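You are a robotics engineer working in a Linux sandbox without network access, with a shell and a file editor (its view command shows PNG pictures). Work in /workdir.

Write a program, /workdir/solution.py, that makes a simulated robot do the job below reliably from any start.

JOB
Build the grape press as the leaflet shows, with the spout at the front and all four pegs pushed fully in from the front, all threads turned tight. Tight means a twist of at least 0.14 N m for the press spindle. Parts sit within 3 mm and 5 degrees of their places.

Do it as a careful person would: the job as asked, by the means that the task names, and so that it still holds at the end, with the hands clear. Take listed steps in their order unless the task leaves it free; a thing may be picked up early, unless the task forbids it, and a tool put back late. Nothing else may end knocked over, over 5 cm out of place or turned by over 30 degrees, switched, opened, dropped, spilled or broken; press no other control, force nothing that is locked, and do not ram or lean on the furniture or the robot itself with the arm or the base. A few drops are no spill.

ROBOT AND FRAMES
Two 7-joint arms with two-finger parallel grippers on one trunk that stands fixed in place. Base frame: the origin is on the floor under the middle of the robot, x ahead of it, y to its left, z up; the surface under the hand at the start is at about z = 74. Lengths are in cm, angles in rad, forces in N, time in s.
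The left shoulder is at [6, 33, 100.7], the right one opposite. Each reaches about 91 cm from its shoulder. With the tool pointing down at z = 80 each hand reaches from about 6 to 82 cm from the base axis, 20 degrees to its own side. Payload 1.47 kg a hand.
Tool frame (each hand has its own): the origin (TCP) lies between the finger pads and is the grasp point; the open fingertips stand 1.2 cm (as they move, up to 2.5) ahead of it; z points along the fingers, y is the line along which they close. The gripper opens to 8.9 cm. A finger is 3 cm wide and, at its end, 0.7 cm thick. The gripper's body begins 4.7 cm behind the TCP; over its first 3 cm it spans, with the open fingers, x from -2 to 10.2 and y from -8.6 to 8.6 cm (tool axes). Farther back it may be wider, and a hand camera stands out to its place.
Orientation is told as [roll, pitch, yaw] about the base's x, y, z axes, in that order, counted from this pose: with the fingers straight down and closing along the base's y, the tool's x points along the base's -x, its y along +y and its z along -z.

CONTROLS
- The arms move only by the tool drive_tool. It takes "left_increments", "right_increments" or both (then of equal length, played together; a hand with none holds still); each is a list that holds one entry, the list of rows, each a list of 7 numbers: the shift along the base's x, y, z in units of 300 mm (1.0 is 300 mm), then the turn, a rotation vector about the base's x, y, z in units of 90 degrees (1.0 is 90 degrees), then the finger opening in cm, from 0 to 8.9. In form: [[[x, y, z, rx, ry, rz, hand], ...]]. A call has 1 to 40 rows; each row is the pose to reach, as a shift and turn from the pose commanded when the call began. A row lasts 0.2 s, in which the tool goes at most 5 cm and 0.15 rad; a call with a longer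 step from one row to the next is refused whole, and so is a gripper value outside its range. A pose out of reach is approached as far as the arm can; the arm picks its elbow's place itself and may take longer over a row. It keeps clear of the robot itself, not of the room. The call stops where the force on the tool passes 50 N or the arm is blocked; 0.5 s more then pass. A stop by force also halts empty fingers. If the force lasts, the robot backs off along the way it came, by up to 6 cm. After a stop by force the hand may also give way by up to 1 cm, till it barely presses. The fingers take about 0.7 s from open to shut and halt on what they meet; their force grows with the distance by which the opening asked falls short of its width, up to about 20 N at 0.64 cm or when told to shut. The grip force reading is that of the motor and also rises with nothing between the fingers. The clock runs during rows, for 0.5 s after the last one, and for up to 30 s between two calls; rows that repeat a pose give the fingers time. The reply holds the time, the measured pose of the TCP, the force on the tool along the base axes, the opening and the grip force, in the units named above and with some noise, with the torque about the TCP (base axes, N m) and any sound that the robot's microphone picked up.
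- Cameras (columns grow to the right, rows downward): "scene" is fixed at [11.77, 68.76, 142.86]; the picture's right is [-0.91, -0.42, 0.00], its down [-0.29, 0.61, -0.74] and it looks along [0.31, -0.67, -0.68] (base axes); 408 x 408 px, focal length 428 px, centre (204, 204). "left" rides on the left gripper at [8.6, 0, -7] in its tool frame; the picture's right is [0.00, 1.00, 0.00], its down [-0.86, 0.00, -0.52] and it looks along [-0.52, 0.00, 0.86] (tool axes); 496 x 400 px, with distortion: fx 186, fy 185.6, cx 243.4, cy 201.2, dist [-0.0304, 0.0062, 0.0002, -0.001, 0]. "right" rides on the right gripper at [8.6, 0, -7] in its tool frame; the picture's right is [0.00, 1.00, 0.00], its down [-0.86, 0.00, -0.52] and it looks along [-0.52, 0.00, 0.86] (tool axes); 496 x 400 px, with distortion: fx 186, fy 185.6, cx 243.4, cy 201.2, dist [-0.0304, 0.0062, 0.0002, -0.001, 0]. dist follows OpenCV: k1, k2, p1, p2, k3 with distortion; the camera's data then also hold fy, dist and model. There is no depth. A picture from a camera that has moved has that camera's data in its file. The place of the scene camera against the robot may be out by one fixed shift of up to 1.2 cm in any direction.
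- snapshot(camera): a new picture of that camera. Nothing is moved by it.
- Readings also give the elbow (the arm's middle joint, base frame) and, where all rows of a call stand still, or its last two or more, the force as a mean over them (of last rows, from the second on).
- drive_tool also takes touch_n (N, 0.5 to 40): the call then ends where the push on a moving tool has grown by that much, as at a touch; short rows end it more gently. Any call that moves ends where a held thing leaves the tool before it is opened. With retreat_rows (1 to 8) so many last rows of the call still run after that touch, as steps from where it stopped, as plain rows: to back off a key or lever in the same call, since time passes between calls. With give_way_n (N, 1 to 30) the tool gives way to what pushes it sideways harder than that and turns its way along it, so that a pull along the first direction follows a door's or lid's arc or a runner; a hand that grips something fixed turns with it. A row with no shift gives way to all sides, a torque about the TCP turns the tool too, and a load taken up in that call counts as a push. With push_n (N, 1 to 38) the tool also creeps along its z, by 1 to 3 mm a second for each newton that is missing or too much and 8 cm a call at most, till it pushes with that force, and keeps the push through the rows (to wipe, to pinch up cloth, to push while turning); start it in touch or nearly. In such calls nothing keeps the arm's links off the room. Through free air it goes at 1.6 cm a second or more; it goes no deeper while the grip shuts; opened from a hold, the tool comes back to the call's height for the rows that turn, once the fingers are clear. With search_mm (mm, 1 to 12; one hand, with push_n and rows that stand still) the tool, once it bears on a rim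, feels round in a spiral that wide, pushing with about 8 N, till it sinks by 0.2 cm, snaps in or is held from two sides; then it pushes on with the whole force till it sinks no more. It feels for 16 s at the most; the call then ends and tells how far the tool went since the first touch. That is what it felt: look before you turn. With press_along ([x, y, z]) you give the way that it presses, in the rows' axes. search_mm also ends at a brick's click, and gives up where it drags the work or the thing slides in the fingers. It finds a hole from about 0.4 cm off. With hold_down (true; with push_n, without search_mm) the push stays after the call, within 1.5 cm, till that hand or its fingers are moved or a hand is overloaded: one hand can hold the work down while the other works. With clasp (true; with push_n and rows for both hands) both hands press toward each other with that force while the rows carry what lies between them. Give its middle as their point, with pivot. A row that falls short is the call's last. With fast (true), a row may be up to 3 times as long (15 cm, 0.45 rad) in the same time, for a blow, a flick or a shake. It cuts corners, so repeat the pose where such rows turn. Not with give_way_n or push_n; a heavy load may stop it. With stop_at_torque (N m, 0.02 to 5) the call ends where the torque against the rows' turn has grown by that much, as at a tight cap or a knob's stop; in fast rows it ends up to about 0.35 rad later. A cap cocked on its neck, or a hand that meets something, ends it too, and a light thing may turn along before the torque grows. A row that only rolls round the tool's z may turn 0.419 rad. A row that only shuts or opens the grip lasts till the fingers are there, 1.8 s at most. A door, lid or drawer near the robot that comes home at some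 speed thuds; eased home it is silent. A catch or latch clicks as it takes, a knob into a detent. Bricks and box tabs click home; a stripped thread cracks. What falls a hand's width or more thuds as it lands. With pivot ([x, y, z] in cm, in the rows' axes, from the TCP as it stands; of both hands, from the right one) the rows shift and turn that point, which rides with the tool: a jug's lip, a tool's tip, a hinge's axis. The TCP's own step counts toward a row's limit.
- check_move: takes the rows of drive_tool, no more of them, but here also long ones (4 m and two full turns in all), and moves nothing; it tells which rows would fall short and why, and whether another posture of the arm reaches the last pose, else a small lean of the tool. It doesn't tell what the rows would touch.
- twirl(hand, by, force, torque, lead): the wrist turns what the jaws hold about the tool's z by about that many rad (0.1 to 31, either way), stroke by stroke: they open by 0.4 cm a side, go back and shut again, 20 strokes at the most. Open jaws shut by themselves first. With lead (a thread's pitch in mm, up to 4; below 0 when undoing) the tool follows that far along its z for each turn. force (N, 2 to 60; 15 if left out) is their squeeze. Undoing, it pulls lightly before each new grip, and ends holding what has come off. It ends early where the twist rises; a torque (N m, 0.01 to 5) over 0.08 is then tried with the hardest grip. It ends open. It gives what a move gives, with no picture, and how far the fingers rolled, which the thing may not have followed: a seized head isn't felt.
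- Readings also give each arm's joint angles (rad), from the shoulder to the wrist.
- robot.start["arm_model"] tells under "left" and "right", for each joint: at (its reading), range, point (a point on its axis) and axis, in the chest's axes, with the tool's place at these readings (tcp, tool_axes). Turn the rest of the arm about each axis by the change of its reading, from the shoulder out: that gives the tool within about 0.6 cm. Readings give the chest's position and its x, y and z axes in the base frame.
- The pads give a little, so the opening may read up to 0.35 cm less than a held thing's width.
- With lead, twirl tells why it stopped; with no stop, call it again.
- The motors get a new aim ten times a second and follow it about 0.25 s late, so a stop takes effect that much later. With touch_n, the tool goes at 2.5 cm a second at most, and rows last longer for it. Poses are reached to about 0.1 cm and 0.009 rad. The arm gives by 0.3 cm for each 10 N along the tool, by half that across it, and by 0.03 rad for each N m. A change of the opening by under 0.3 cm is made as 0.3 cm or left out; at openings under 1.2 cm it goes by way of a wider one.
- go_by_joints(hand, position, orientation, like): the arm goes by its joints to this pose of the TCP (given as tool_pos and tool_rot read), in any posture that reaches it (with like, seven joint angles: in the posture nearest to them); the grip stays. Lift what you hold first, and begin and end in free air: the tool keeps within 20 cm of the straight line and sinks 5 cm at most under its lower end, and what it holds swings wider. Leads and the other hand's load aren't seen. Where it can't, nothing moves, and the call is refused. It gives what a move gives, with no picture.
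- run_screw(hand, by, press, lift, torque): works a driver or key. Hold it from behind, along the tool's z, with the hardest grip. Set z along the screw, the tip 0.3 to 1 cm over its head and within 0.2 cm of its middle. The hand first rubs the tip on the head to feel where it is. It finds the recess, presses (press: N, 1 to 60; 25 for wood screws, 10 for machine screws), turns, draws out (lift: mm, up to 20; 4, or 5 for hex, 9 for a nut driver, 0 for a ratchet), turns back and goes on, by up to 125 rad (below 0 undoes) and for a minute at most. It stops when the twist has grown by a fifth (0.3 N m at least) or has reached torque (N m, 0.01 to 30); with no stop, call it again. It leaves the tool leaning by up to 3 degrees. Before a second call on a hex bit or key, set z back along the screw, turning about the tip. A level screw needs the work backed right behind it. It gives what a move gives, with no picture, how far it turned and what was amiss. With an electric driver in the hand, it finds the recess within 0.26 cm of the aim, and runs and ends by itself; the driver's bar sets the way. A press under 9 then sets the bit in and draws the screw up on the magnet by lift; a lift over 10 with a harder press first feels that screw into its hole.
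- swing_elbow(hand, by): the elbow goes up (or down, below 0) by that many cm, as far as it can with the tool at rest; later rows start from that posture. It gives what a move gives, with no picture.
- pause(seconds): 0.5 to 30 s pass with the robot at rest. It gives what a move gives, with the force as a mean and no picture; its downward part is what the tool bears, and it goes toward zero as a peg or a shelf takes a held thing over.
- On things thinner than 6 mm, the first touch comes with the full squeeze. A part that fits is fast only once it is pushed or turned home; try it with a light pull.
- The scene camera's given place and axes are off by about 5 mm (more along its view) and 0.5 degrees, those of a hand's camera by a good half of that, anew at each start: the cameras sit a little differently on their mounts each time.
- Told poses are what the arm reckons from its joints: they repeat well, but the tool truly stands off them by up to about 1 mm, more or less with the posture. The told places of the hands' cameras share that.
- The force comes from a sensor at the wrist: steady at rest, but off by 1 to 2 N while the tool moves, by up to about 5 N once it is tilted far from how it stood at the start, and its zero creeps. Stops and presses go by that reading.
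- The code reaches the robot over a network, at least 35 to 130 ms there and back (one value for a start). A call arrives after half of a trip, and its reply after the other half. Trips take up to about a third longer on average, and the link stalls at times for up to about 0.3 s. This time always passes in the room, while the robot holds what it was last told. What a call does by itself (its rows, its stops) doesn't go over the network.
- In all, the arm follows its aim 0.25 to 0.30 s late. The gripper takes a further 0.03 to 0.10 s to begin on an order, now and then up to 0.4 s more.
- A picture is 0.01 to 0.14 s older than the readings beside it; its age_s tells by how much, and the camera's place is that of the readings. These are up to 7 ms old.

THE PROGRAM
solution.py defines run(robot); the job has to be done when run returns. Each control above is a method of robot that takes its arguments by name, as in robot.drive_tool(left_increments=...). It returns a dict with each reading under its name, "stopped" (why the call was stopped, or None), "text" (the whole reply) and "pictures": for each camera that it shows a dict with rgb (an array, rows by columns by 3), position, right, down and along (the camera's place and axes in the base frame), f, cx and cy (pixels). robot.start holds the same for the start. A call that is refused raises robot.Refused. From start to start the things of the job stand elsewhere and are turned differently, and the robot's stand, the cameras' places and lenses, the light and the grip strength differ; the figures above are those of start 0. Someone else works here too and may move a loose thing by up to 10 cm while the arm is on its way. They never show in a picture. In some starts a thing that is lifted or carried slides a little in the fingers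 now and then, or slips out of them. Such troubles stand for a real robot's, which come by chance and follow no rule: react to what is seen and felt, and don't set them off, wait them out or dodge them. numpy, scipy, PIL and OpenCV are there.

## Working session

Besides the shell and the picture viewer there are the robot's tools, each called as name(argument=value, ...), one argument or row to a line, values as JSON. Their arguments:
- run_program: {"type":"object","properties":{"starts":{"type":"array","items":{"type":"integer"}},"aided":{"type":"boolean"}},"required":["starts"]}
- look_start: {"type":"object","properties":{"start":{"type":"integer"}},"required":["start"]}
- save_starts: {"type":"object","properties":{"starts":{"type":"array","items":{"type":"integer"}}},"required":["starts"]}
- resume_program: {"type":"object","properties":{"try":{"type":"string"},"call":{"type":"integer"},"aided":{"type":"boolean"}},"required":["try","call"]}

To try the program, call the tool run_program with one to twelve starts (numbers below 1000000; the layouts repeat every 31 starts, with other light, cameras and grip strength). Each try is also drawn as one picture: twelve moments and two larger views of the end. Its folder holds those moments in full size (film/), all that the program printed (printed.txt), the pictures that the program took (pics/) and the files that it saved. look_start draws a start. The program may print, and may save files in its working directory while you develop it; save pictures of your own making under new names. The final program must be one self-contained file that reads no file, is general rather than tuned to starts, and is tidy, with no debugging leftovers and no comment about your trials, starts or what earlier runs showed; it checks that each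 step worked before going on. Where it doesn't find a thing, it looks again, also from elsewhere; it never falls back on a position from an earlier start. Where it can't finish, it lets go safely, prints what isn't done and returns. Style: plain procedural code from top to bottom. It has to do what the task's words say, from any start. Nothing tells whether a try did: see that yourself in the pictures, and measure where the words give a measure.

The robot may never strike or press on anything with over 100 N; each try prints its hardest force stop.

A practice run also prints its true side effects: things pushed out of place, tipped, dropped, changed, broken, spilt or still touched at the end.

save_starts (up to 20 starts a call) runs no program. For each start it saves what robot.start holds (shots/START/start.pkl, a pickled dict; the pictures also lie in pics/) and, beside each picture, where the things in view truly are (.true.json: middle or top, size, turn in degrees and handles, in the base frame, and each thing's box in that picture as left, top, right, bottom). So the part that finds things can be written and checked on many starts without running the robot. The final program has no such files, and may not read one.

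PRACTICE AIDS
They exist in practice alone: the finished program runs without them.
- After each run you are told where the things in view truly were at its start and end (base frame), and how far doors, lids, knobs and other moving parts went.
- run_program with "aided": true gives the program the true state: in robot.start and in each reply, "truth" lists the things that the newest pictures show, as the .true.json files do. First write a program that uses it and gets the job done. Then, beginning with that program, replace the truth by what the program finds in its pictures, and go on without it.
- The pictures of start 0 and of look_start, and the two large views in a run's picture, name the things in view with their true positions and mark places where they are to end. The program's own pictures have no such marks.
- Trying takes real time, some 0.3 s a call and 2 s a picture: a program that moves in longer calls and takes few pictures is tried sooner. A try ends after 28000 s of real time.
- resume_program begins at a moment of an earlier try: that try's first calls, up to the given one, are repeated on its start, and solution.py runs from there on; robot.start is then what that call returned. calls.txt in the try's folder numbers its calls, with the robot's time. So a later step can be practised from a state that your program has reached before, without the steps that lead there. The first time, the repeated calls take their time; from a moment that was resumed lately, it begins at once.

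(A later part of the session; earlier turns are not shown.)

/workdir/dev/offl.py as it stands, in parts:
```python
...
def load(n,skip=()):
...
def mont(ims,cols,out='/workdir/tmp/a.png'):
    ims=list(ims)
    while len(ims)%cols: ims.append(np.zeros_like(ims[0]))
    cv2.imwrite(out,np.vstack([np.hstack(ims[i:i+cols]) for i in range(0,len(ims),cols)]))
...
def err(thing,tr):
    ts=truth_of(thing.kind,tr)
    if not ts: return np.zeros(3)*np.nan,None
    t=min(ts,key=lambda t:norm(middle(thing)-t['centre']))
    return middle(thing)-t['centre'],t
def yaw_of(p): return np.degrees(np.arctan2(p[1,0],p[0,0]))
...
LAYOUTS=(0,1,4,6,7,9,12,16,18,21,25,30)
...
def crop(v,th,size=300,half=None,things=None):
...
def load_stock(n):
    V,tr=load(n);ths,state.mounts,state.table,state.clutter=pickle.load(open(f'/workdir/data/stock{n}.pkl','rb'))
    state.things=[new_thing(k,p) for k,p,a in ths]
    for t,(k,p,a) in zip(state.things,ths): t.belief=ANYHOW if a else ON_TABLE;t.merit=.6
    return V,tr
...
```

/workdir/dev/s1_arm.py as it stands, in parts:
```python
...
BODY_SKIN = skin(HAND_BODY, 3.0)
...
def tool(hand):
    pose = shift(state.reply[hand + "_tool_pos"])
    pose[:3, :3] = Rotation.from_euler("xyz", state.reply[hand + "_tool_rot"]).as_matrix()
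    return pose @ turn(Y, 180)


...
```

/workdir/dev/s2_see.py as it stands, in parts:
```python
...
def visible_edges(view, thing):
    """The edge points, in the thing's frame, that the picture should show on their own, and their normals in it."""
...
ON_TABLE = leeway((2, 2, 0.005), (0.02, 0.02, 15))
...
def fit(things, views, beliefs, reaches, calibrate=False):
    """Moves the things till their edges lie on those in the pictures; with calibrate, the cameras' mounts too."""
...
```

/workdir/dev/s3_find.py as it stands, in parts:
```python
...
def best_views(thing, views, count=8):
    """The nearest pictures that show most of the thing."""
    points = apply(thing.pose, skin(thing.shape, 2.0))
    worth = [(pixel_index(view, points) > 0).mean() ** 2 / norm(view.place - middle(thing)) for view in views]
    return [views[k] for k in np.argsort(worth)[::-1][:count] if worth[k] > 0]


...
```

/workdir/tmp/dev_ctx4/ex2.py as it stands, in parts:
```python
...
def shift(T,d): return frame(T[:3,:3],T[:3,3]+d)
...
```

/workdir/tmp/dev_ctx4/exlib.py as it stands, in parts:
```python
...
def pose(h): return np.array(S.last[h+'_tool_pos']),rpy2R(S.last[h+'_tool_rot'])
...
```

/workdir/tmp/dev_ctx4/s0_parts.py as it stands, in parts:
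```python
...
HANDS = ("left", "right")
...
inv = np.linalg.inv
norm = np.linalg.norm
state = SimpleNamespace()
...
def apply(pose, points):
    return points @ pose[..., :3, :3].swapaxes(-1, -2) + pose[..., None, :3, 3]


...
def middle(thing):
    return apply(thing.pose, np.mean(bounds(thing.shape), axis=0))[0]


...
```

View /workdir/tmp/a.png

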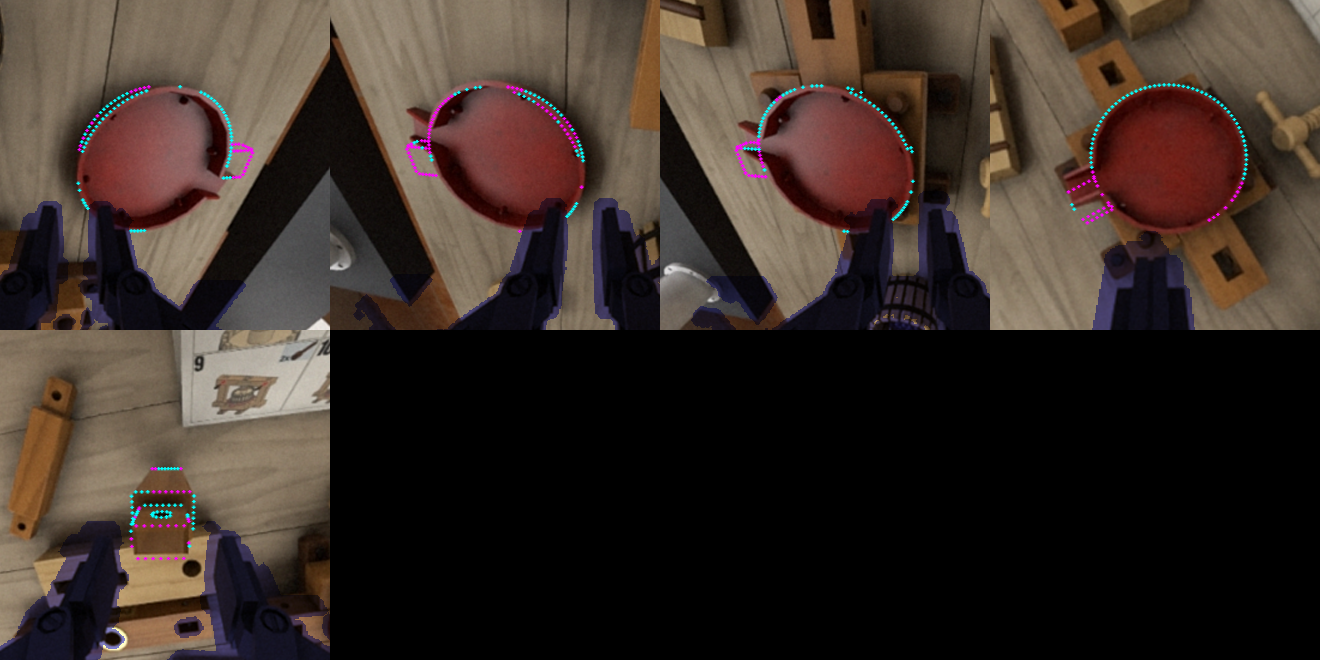

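```bash
cd /workdir
cat > tmp/t.py <<'E'
exec(open('/workdir/dev/offl.py').read())
for n in LAYOUTS:
    V,tr=load_stock(n);b=state.things[0];c=b.pose[:2,3];true=np.array([round(c[0]/5)*5,round((c[1]+12)/5)*5-12])
    es=np.array([err(t,tr)[0][:2] for t in state.things if t.kind in('beam','pan','basket','plate','block','post holder','peg holder')])
    print(n,'base',c-true,'yaw %.2f'%((yaw_of(b.pose)+90)%180-90),'mean',np.nanmean(es,0),'sd',np.nanstd(es,0),'mounts',[(m[:3],np.degrees(m[3:])) for m in state.mounts.values()])
E
python3 tmp/t.py | sed 's/array//g'; cat shots/0/*.true.json | head -c 600; ls shots/0 shots/0/pics
```

```text
0 base [0.07 0.09] yaw -0.07 mean [0.09 0.1 ] sd [0.02 0.03] mounts [(([0.28, 0.06, 0.08]), ([-0.19,  0.06, -0.13])), (([-0.17, -0.04, -0.39]), ([ 0.06,  0.13, -0.28]))]
1 base [-0.02 -0.15] yaw -0.14 mean [-0.   -0.13] sd [0.06 0.04] mounts [(([ 0.02, -0.22,  0.48]), ([0.31, 0.05, 0.16])), (([-0.02,  0.13, -0.42]), ([ 0.27,  0.09, -0.13]))]
4 base [-0.02 -0.19] yaw -0.08 mean [-0.   -0.19] sd [0.05 0.02] mounts [(([ 0.4 ,  0.11, -0.06]), ([0.32, 0.1 , 0.  ])), (([ 0.63,  0.22, -0.39]), ([ 0.23, -0.04, -0.38]))]
6 base [-0.09 -0.04] yaw -0.07 mean [-0.1   0.01] sd [0.07 0.03] mounts [(([ 0.24,  0.02, -0.73]), ([-0.14,  0.12, -0.03])), (([-0.09,  0.06,  0.07]), ([ 0.11, -0.  ,  0.1 ]))]
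7 base [-0.06 -0.1 ] yaw -0.02 mean [-0.07 -0.11] sd [0.03 0.03] mounts [(([-0.28,  0.15, -0.02]), ([-0.28, -0.04,  0.4 ])), (([ 0.14, -0.3 , -0.63]), ([-0.15,  0.14,  0.1 ]))]
9 base [-0.   -0.01] yaw -0.03 mean [ 0.   -0.01] sd [0.04 0.02] mounts [(([-0.05, -0.04, -0.04]), ([-0.05, -0.25,  0.18])), (([ 0.08,  0.21, -0.01]), ([0.04, 0.05, 0.05]))]
12 base [-0.01 -0.08] yaw -0.06 mean [ 0.02 -0.08] sd [0.03 0.03] mounts [(([-0.11,  0.15, -0.1 ]), ([ 0.12, -0.02, -0.05])), (([ 0.11, -0.19,  0.18]), ([ 0.32, -0.08,  0.15]))]
16 base [-0.14  0.02] yaw 0.01 mean [-0.1 -0. ] sd [0.08 0.06] mounts [(([0.16, 0.08, 0.66]), ([-0.04,  0.21,  0.3 ])), (([-0.15,  0.02, -0.46]), ([0.15, 0.02, 0.34]))]
18 base [-0.17 -0.05] yaw -0.14 mean [-0.15 -0.04] sd [0.05 0.06] mounts [(([-0.12,  0.35, -0.5 ]), ([-0.02, -0.27, -0.24])), (([-0.14,  0.29, -0.06]), ([0.24, 0.1 , 0.06]))]
21 base [0.08 0.08] yaw -0.06 mean [0.11 0.11] sd [0.07 0.03] mounts [(([0.06, 0.25, 0.14]), ([-0.24, -0.  , -0.21])), (([-0.16,  0.13,  0.01]), ([-0.2 , -0.06,  0.15]))]
25 base [ 0.08 -0.08] yaw -0.07 mean [ 0.09 -0.09] sd [0.06 0.05] mounts [(([ 0.55, -0.36,  0.57]), ([-0.4 ,  0.23, -0.08])), (([-0.12,  0.27, -0.26]), ([ 0.01, -0.03, -0.25]))]
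30 base [-0.11 -0.11] yaw -0.10 mean [-0.12 -0.13] sd [0.05 0.03] mounts [(([ 0.27, -0.32, -0.02]), ([ 0.31,  0.07, -0.04])), (([-0.01, -0.35, -0.09]), ([ 0.19,  0.15, -0.07]))]
shots/0:
pics
start.pkl

shots/0/pics:
000_left.json
000_left.png
000_left.true.json
000_right.json
000_right.png
000_right.true.json
000_scene.json
000_scene.png
000_scene.true.jsoncat: 'shots/0/*.true.json': No such file or directory
```

```bash
cd /workdir && cat > tmp/t.py <<'E'
exec(open('/workdir/dev/offl.py').read())
K=('beam','pan','basket','plate','block','post holder','peg holder','base')
for n in (4,18,1,21):
    V,tr=load_stock(n);b=state.things[0];c=b.pose[:2,3];true=np.array([round(c[0]/5)*5,round((c[1]+12)/5)*5-12])
    P0=[t.pose for t in state.things];M0=dict(state.mounts)
    def e(t): return (t.pose[:2,3]-true) if t.kind=='base' else err(t,tr)[0][:2]
    print('==',n)
    for h in HANDS:
        for t,p in zip(state.things,P0): t.pose=p
        state.mounts=dict(M0);vs=[v for v in V if v.hand==h]
        fit(state.things,vs,[t.belief for t in state.things],(4,3,3,2.5,2.5,2.5),calibrate=True)
        print(h,'base',e(b),'mean',np.nanmean([e(t) for t in state.things if t.kind in K],0),state.mounts[h][:3],np.degrees(state.mounts[h][3:]))
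    state.mounts=dict(M0)
    for v in V:
        for t,p in zip(state.things,P0): t.pose=p
        T=[t for t in state.things if t.kind in K and norm(middle(t)-v.place)<48 and len(visible_edges(v,t)[0])>40]
        if not T: continue
        fit(T,[v],[ON_TABLE]*len(T),(3,2.5,2.5))
        print('  ',v.hand[0],v.place.round(0),'dir',v.axes[2],'right',v.axes[0,:2],len(T),np.nanmedian([e(t) for t in T],0))
E
python3 tmp/t.py | sed 's/array//g'
```

```text
== 4
left base [-0.01 -0.17] mean [-0.   -0.19] [ 0.39  0.1  -0.05] [0.33 0.08 0.01]
right base [-0.06 -0.23] mean [-0.02 -0.2 ] [ 0.64  0.22 -0.38] [ 0.22 -0.02 -0.3 ]
   l [ 50.  56. 116.] dir [-0.    0.01 -1.  ] right [-1.  0.] 1 [ 0.02 -0.13]
   l [ 28.  50. 115.] dir [ 0.   -0.28 -0.96] right [ 1. -0.] 1 [-0.03 -0.13]
   l [ 50.  51. 115.] dir [-0.   -0.28 -0.96] right [ 1. -0.] 2 [ 0.01 -0.16]
   l [ 62.  34. 116.] dir [-0.   -0.02 -1.  ] right [1. 0.] 2 [-0.04 -0.19]
   l [ 48.  33. 116.] dir [ 0.01 -0.02 -1.  ] right [0.87 0.5 ] 2 [ 0.05 -0.17]
   l [ 42.  30. 116.] dir [-0.02 -0.   -1.  ] right [-0. -1.] 2 [-0.01 -0.19]
   l [ 42.  15. 116.] dir [-0.02 -0.   -1.  ] right [ 0. -1.] 3 [-0.02 -0.15]
   l [ 54.  15. 116.] dir [-0.02 -0.   -1.  ] right [-0. -1.] 3 [ 0.01 -0.12]
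   l [ 60.  11. 116.] dir [ 0.01  0.02 -1.  ] right [-0.86  0.5 ] 1 [ 0.03 -0.09]
   l [ 28.   5. 115.] dir [ 0.    0.27 -0.96] right [-1. -0.] 2 [-0.01 -0.17]
   r [ 62. -34. 116.] dir [-0.    0.02 -1.  ] right [-1.  0.] 1 [-0.13 -0.08]
   r [ 42. -30. 116.] dir [-0.02  0.   -1.  ] right [ 0. -1.] 2 [ 0.03 -0.22]
   r [ 42. -15. 116.] dir [-0.03 -0.   -1.  ] right [-0. -1.] 2 [-0.   -0.26]
   r [ 54. -15. 116.] dir [-0.02 -0.   -1.  ] right [ 0. -1.] 2 [ 0.01 -0.23]
   r [ 60. -12. 116.] dir [ 0.01 -0.02 -1.  ] right [0.87 0.5 ] 2 [-0.05 -0.21]
   r [ 28.  -6. 115.] dir [ 0.   -0.28 -0.96] right [ 1. -0.] 2 [ 0.03 -0.22]
== 18
left base [-0.23 -0.09] mean [-0.23 -0.1 ] [-0.1   0.36 -0.54] [-0.02 -0.26 -0.35]
right base [-0.12  0.02] mean [-0.11  0.03] [-0.14  0.3  -0.14] [ 0.2   0.13 -0.01]
   l [ 50.  56. 116.] dir [-0.    0.02 -1.  ] right [-1. -0.] 1 [ 0.01 -0.04]
   l [ 28.  51. 115.] dir [ 0.   -0.28 -0.96] right [1. 0.] 1 [-0.08 -0.02]
   l [ 50.  52. 115.] dir [ 0.   -0.28 -0.96] right [1. 0.] 2 [-0.05 -0.07]
   l [ 62.  34. 116.] dir [-0.   -0.02 -1.  ] right [1. 0.] 2 [-0.16 -0.17]
   l [ 48.  33. 116.] dir [ 0.01 -0.02 -1.  ] right [0.87 0.5 ] 2 [-0.13 -0.08]
   l [ 42.  30. 116.] dir [-0.02  0.   -1.  ] right [-0. -1.] 3 [-0.17 -0.11]
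   l [ 42.  15. 116.] dir [-0.02  0.   -1.  ] right [ 0. -1.] 3 [-0.15 -0.13]
   l [ 54.  15. 116.] dir [-0.02  0.   -1.  ] right [ 0. -1.] 3 [-0.12 -0.16]
   l [ 60.  12. 116.] dir [ 0.01  0.02 -1.  ] right [-0.87  0.5 ] 2 [-0.19 -0.12]
   l [ 28.   5. 115.] dir [ 0.    0.27 -0.96] right [-1. -0.] 1 [-0.2  -0.11]
   r [ 28. -51. 115.] dir [ 0.    0.28 -0.96] right [-1. -0.] 1 [-0.35  0.15]
   r [ 42. -30. 116.] dir [-0.02  0.   -1.  ] right [ 0. -1.] 2 [-0.23 -0.09]
   r [ 42. -15. 116.] dir [-0.02 -0.   -1.  ] right [-0. -1.] 2 [-0.22 -0.06]
   r [ 54. -15. 116.] dir [-0.02 -0.   -1.  ] right [ 0. -1.] 2 [-0.15 -0.09]
   r [ 60. -12. 116.] dir [ 0.01 -0.02 -1.  ] right [0.86 0.5 ] 2 [-0.11 -0.11]
   r [ 28.  -5. 115.] dir [ 0.   -0.28 -0.96] right [1. 0.] 1 [-0.15 -0.04]
== 1
left base [ 0.01 -0.14] mean [ 0.01 -0.16] [ 0.02 -0.19  0.46] [0.26 0.03 0.16]
right base [-0.12 -0.15] mean [-0.08 -0.12] [-0.05  0.15 -0.44] [0.27 0.08 0.09]
   l [ 50.  56. 116.] dir [-0.    0.02 -1.  ] right [-1. -0.] 1 [ 0.03 -0.13]
   l [ 28.  50. 115.] dir [-0.   -0.28 -0.96] right [ 1. -0.] 1 [ 0.03 -0.18]
   l [ 50.  51. 115.] dir [-0.   -0.28 -0.96] right [ 1. -0.] 2 [ 0.08 -0.15]
   l [ 62.  34. 116.] dir [-0.   -0.02 -1.  ] right [ 1. -0.] 2 [ 0.03 -0.2 ]
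   l [ 48.  33. 116.] dir [ 0.01 -0.02 -1.  ] right [0.87 0.5 ] 2 [ 0.03 -0.16]
   l [ 42.  30. 116.] dir [-0.02 -0.   -1.  ] right [ 0. -1.] 2 [ 0.01 -0.2 ]
   l [ 42.  15. 116.] dir [-0.03 -0.   -1.  ] right [ 0. -1.] 3 [-0.02 -0.09]
   l [ 54.  15. 116.] dir [-0.02 -0.   -1.  ] right [ 0. -1.] 2 [ 0.03 -0.11]
   l [ 60.  11. 116.] dir [ 0.01  0.02 -1.  ] right [-0.87  0.5 ] 2 [ 0.04 -0.1 ]
   l [ 28.   5. 115.] dir [ 0.    0.28 -0.96] right [-1.  0.] 1 [-0.   -0.13]
   r [ 62. -34. 116.] dir [-0.    0.02 -1.  ] right [-1. -0.] 1 [-0.07 -0.06]
   r [ 42. -30. 116.] dir [-0.02  0.   -1.  ] right [-0. -1.] 1 [-0.04 -0.11]
   r [ 42. -15. 116.] dir [-0.02 -0.   -1.  ] right [ 0. -1.] 2 [-0.07 -0.17]
   r [ 54. -15. 116.] dir [-0.02  0.   -1.  ] right [ 0. -1.] 2 [-0.04 -0.13]
   r [ 60. -12. 116.] dir [ 0.01 -0.02 -1.  ] right [0.87 0.5 ] 2 [-0.09 -0.04]
   r [ 28.  -6. 115.] dir [-0.   -0.28 -0.96] right [1. 0.] 2 [-0.04 -0.18]
== 21
left base [ 0.16 -0.09] mean [ 0.14 -0.01] [0.02 0.28 0.04] [-0.31 -0.05 -0.11]
right base [0.05 0.11] mean [0.08 0.13] [-0.18  0.15 -0.01] [-0.22 -0.07  0.23]
   l [ 48.  34. 116.] dir [ 0.02 -0.02 -1.  ] right [0.87 0.5 ] 1 [0.12 0.13]
   l [ 42.  30. 116.] dir [-0.02  0.   -1.  ] right [ 0. -1.] 3 [0.13 0.01]
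   l [ 42.  15. 116.] dir [-0.02  0.   -1.  ] right [ 0. -1.] 3 [ 0.09 -0.01]
   l [ 54.  15. 116.] dir [-0.02  0.   -1.  ] right [ 0. -1.] 2 [0.14 0.04]
   l [ 60.  12. 116.] dir [ 0.01  0.02 -1.  ] right [-0.87  0.5 ] 3 [0.19 0.07]
   l [ 28.   6. 115.] dir [ 0.    0.28 -0.96] right [-1.  0.] 3 [ 0.08 -0.07]
   r [ 50. -56. 116.] dir [ 0.   -0.02 -1.  ] right [1. 0.] 1 [0.12 0.14]
   r [ 50. -51. 115.] dir [ 0.    0.28 -0.96] right [-1.  0.] 1 [0.1  0.15]
   r [ 62. -34. 116.] dir [ 0.    0.02 -1.  ] right [-1. -0.] 2 [0.09 0.14]
   r [ 48. -33. 116.] dir [ 0.02  0.02 -1.  ] right [-0.87  0.5 ] 3 [0.05 0.12]
   r [ 42. -30. 116.] dir [-0.02  0.   -1.  ] right [ 0. -1.] 2 [0.06 0.06]
   r [ 42. -15. 116.] dir [-0.02  0.   -1.  ] right [-0. -1.] 2 [0.06 0.12]
   r [ 54. -15. 116.] dir [-0.02  0.   -1.  ] right [-0. -1.] 2 [0.08 0.11]
   r [ 60. -11. 116.] dir [ 0.01 -0.02 -1.  ] right [0.87 0.5 ] 2 [0.02 0.12]
   r [ 28.  -5. 115.] dir [-0.   -0.27 -0.96] right [1. 0.] 3 [0.09 0.12]
```

```bash
cd /workdir && cat > tmp/t.py <<'E'
exec(open('/workdir/dev/offl.py').read())
for n in (4,18):
    sh=pickle.load(open(f'/workdir/data/s{n}.pkl','rb'))
    for h,p,r,t in sh[:10:2]:
        state.reply=r;T=tool(h)
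        print(n,h,apply(inv(T),np.array(p['position']))[0],(np.array(p['along'])@T[:3,:3]*100),p.get('age_s'),r['chest position'],p['f'],p['cx'],p['cy'])
V,tr=load_stock(4)
ims=[]
for kind in ('pan','plate','block','beam'):
    th=[t for t in state.things if t.kind==kind][0];e=err(th,tr)[0];th.pose=shift([-e[0],-e[1],0])@th.pose
    for v in best_views(th,V)[:3]: ims.append(crop(v,th,330));print(kind,v.axes[0],v.place-middle(th))
mont(ims,4)
E
python3 tmp/t.py | sed 's/array//g'
```

```text
4 left [ 8.69 -0.03 -6.92] [-51.49   0.1   85.72] 0.102 [0.02, -0.01, 100.71] 186.0 243.4 201.2
4 left [ 8.51  0.   -7.  ] [-51.88   0.01  85.49] 0.099 [0.03, 0.0, 100.71] 186.0 243.4 201.2
4 left [ 8.52 -0.01 -7.04] [-51.93  -0.13  85.46] 0.108 [0.02, 0.0, 100.71] 186.0 243.4 201.2
4 left [ 8.65  0.12 -6.94] [-51.77   0.16  85.56] 0.114 [0.02, 0.0, 100.71] 186.0 243.4 201.2
4 left [ 8.64 -0.09 -6.93] [-51.56   0.    85.68] 0.099 [0.02, 0.0, 100.71] 186.0 243.4 201.2
18 left [ 8.65  0.13 -6.91] [-51.76   0.12  85.57] 0.119 [0.0, -0.0, 100.7] 186.0 243.4 201.2
18 left [ 8.59 -0.14 -7.  ] [-51.68  -0.04  85.62] 0.128 [0.0, -0.0, 100.7] 186.0 243.4 201.2
18 left [ 8.62 -0.13 -6.98] [-51.58   0.09  85.67] 0.127 [0.0, -0.0, 100.7] 186.0 243.4 201.2
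18 left [ 8.53  0.03 -7.02] [-51.83  -0.01  85.53] 0.107 [0.0, -0.0, 100.7] 186.0 243.4 201.2
18 left [ 8.72  0.09 -6.89] [-51.76   0.07  85.57] 0.135 [0.0, -0.0, 100.7] 186.0 243.4 201.2
pan [ 1. -0.  0.] [-8.69 10.59 39.94]
pan [ 0. -1. -0.] [  5.24 -13.9   41.35]
pan [-0.86  0.5  -0.  ] [ 11.32 -17.33  41.37]
plate [-0.86  0.5  -0.  ] [11.02  4.17 40.27]
plate [-1.  0.  0.] [ -9.06 -12.85  38.91]
plate [-1.  0.  0.] [ 12.94 -13.9   38.99]
block [-1.  0.  0.] [ 4.73  2.23 41.26]
block [-0.86  0.5  -0.  ] [-9.18  2.67 41.2 ]
block [-1.  0.  0.] [ -7.26 -15.4   39.92]
beam [-0. -1.  0.] [-8.5  -6.68 40.42]
beam [ 1.  0. -0.] [11.45 -2.75 40.53]
beam [-1.  0.  0.] [-0.46 19.32 40.42]
```

View /workdir/tmp/a.png

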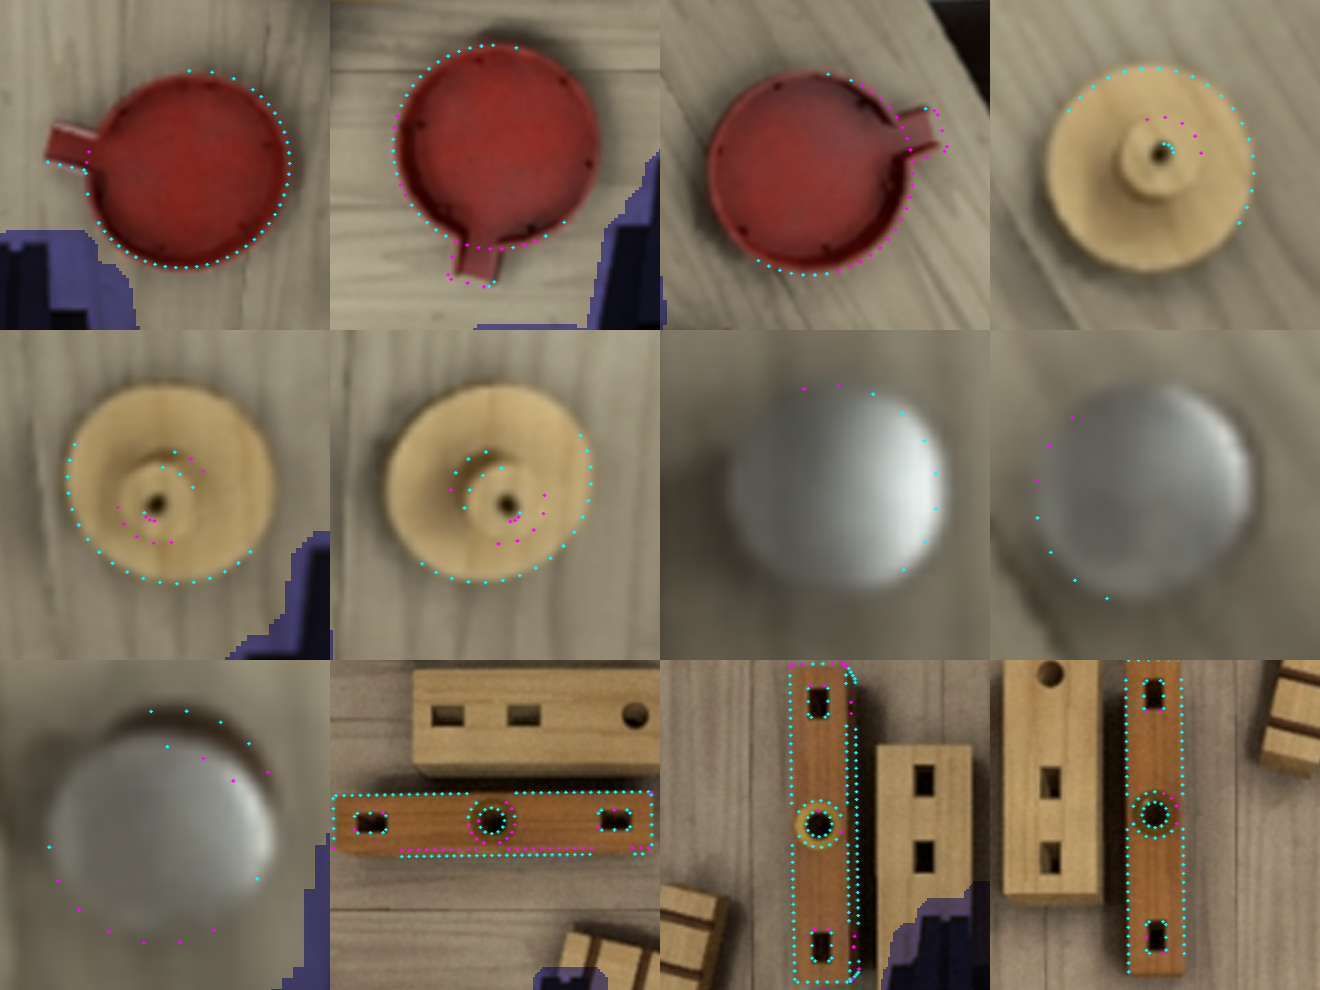

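```bash
cd /workdir; ls dev; wc -l dev/s*.py
```

```text
build.sh
collect.py
colours.py
cover.py
cover2.py
crop.py
debug.py
e1.py
ex2.py
exlib.py
exp.sh
exp12.py
exp14.py
gather.py
label.py
lg.sh
log.sh
m_vis.py
measure.py
mont.py
offl.py
ovc.py
par.sh
rings.py
s0_parts.py
s1_arm.py
s2_see.py
s3_find.py
s4_plan.py
s5_do.py
scat.py
selfcol.py
show.py
showsurvey.py
t1.py
t2.py
t3.py
t4.py
t5.py
t6.py
t7.py
t8.py
tri.py
  183 dev/s0_parts.py
  289 dev/s1_arm.py
  281 dev/s2_see.py
  233 dev/s3_find.py
  290 dev/s4_plan.py
  325 dev/s5_do.py
   15 dev/scat.py
   22 dev/selfcol.py
    6 dev/show.py
    6 dev/showsurvey.py
 1650 total
```

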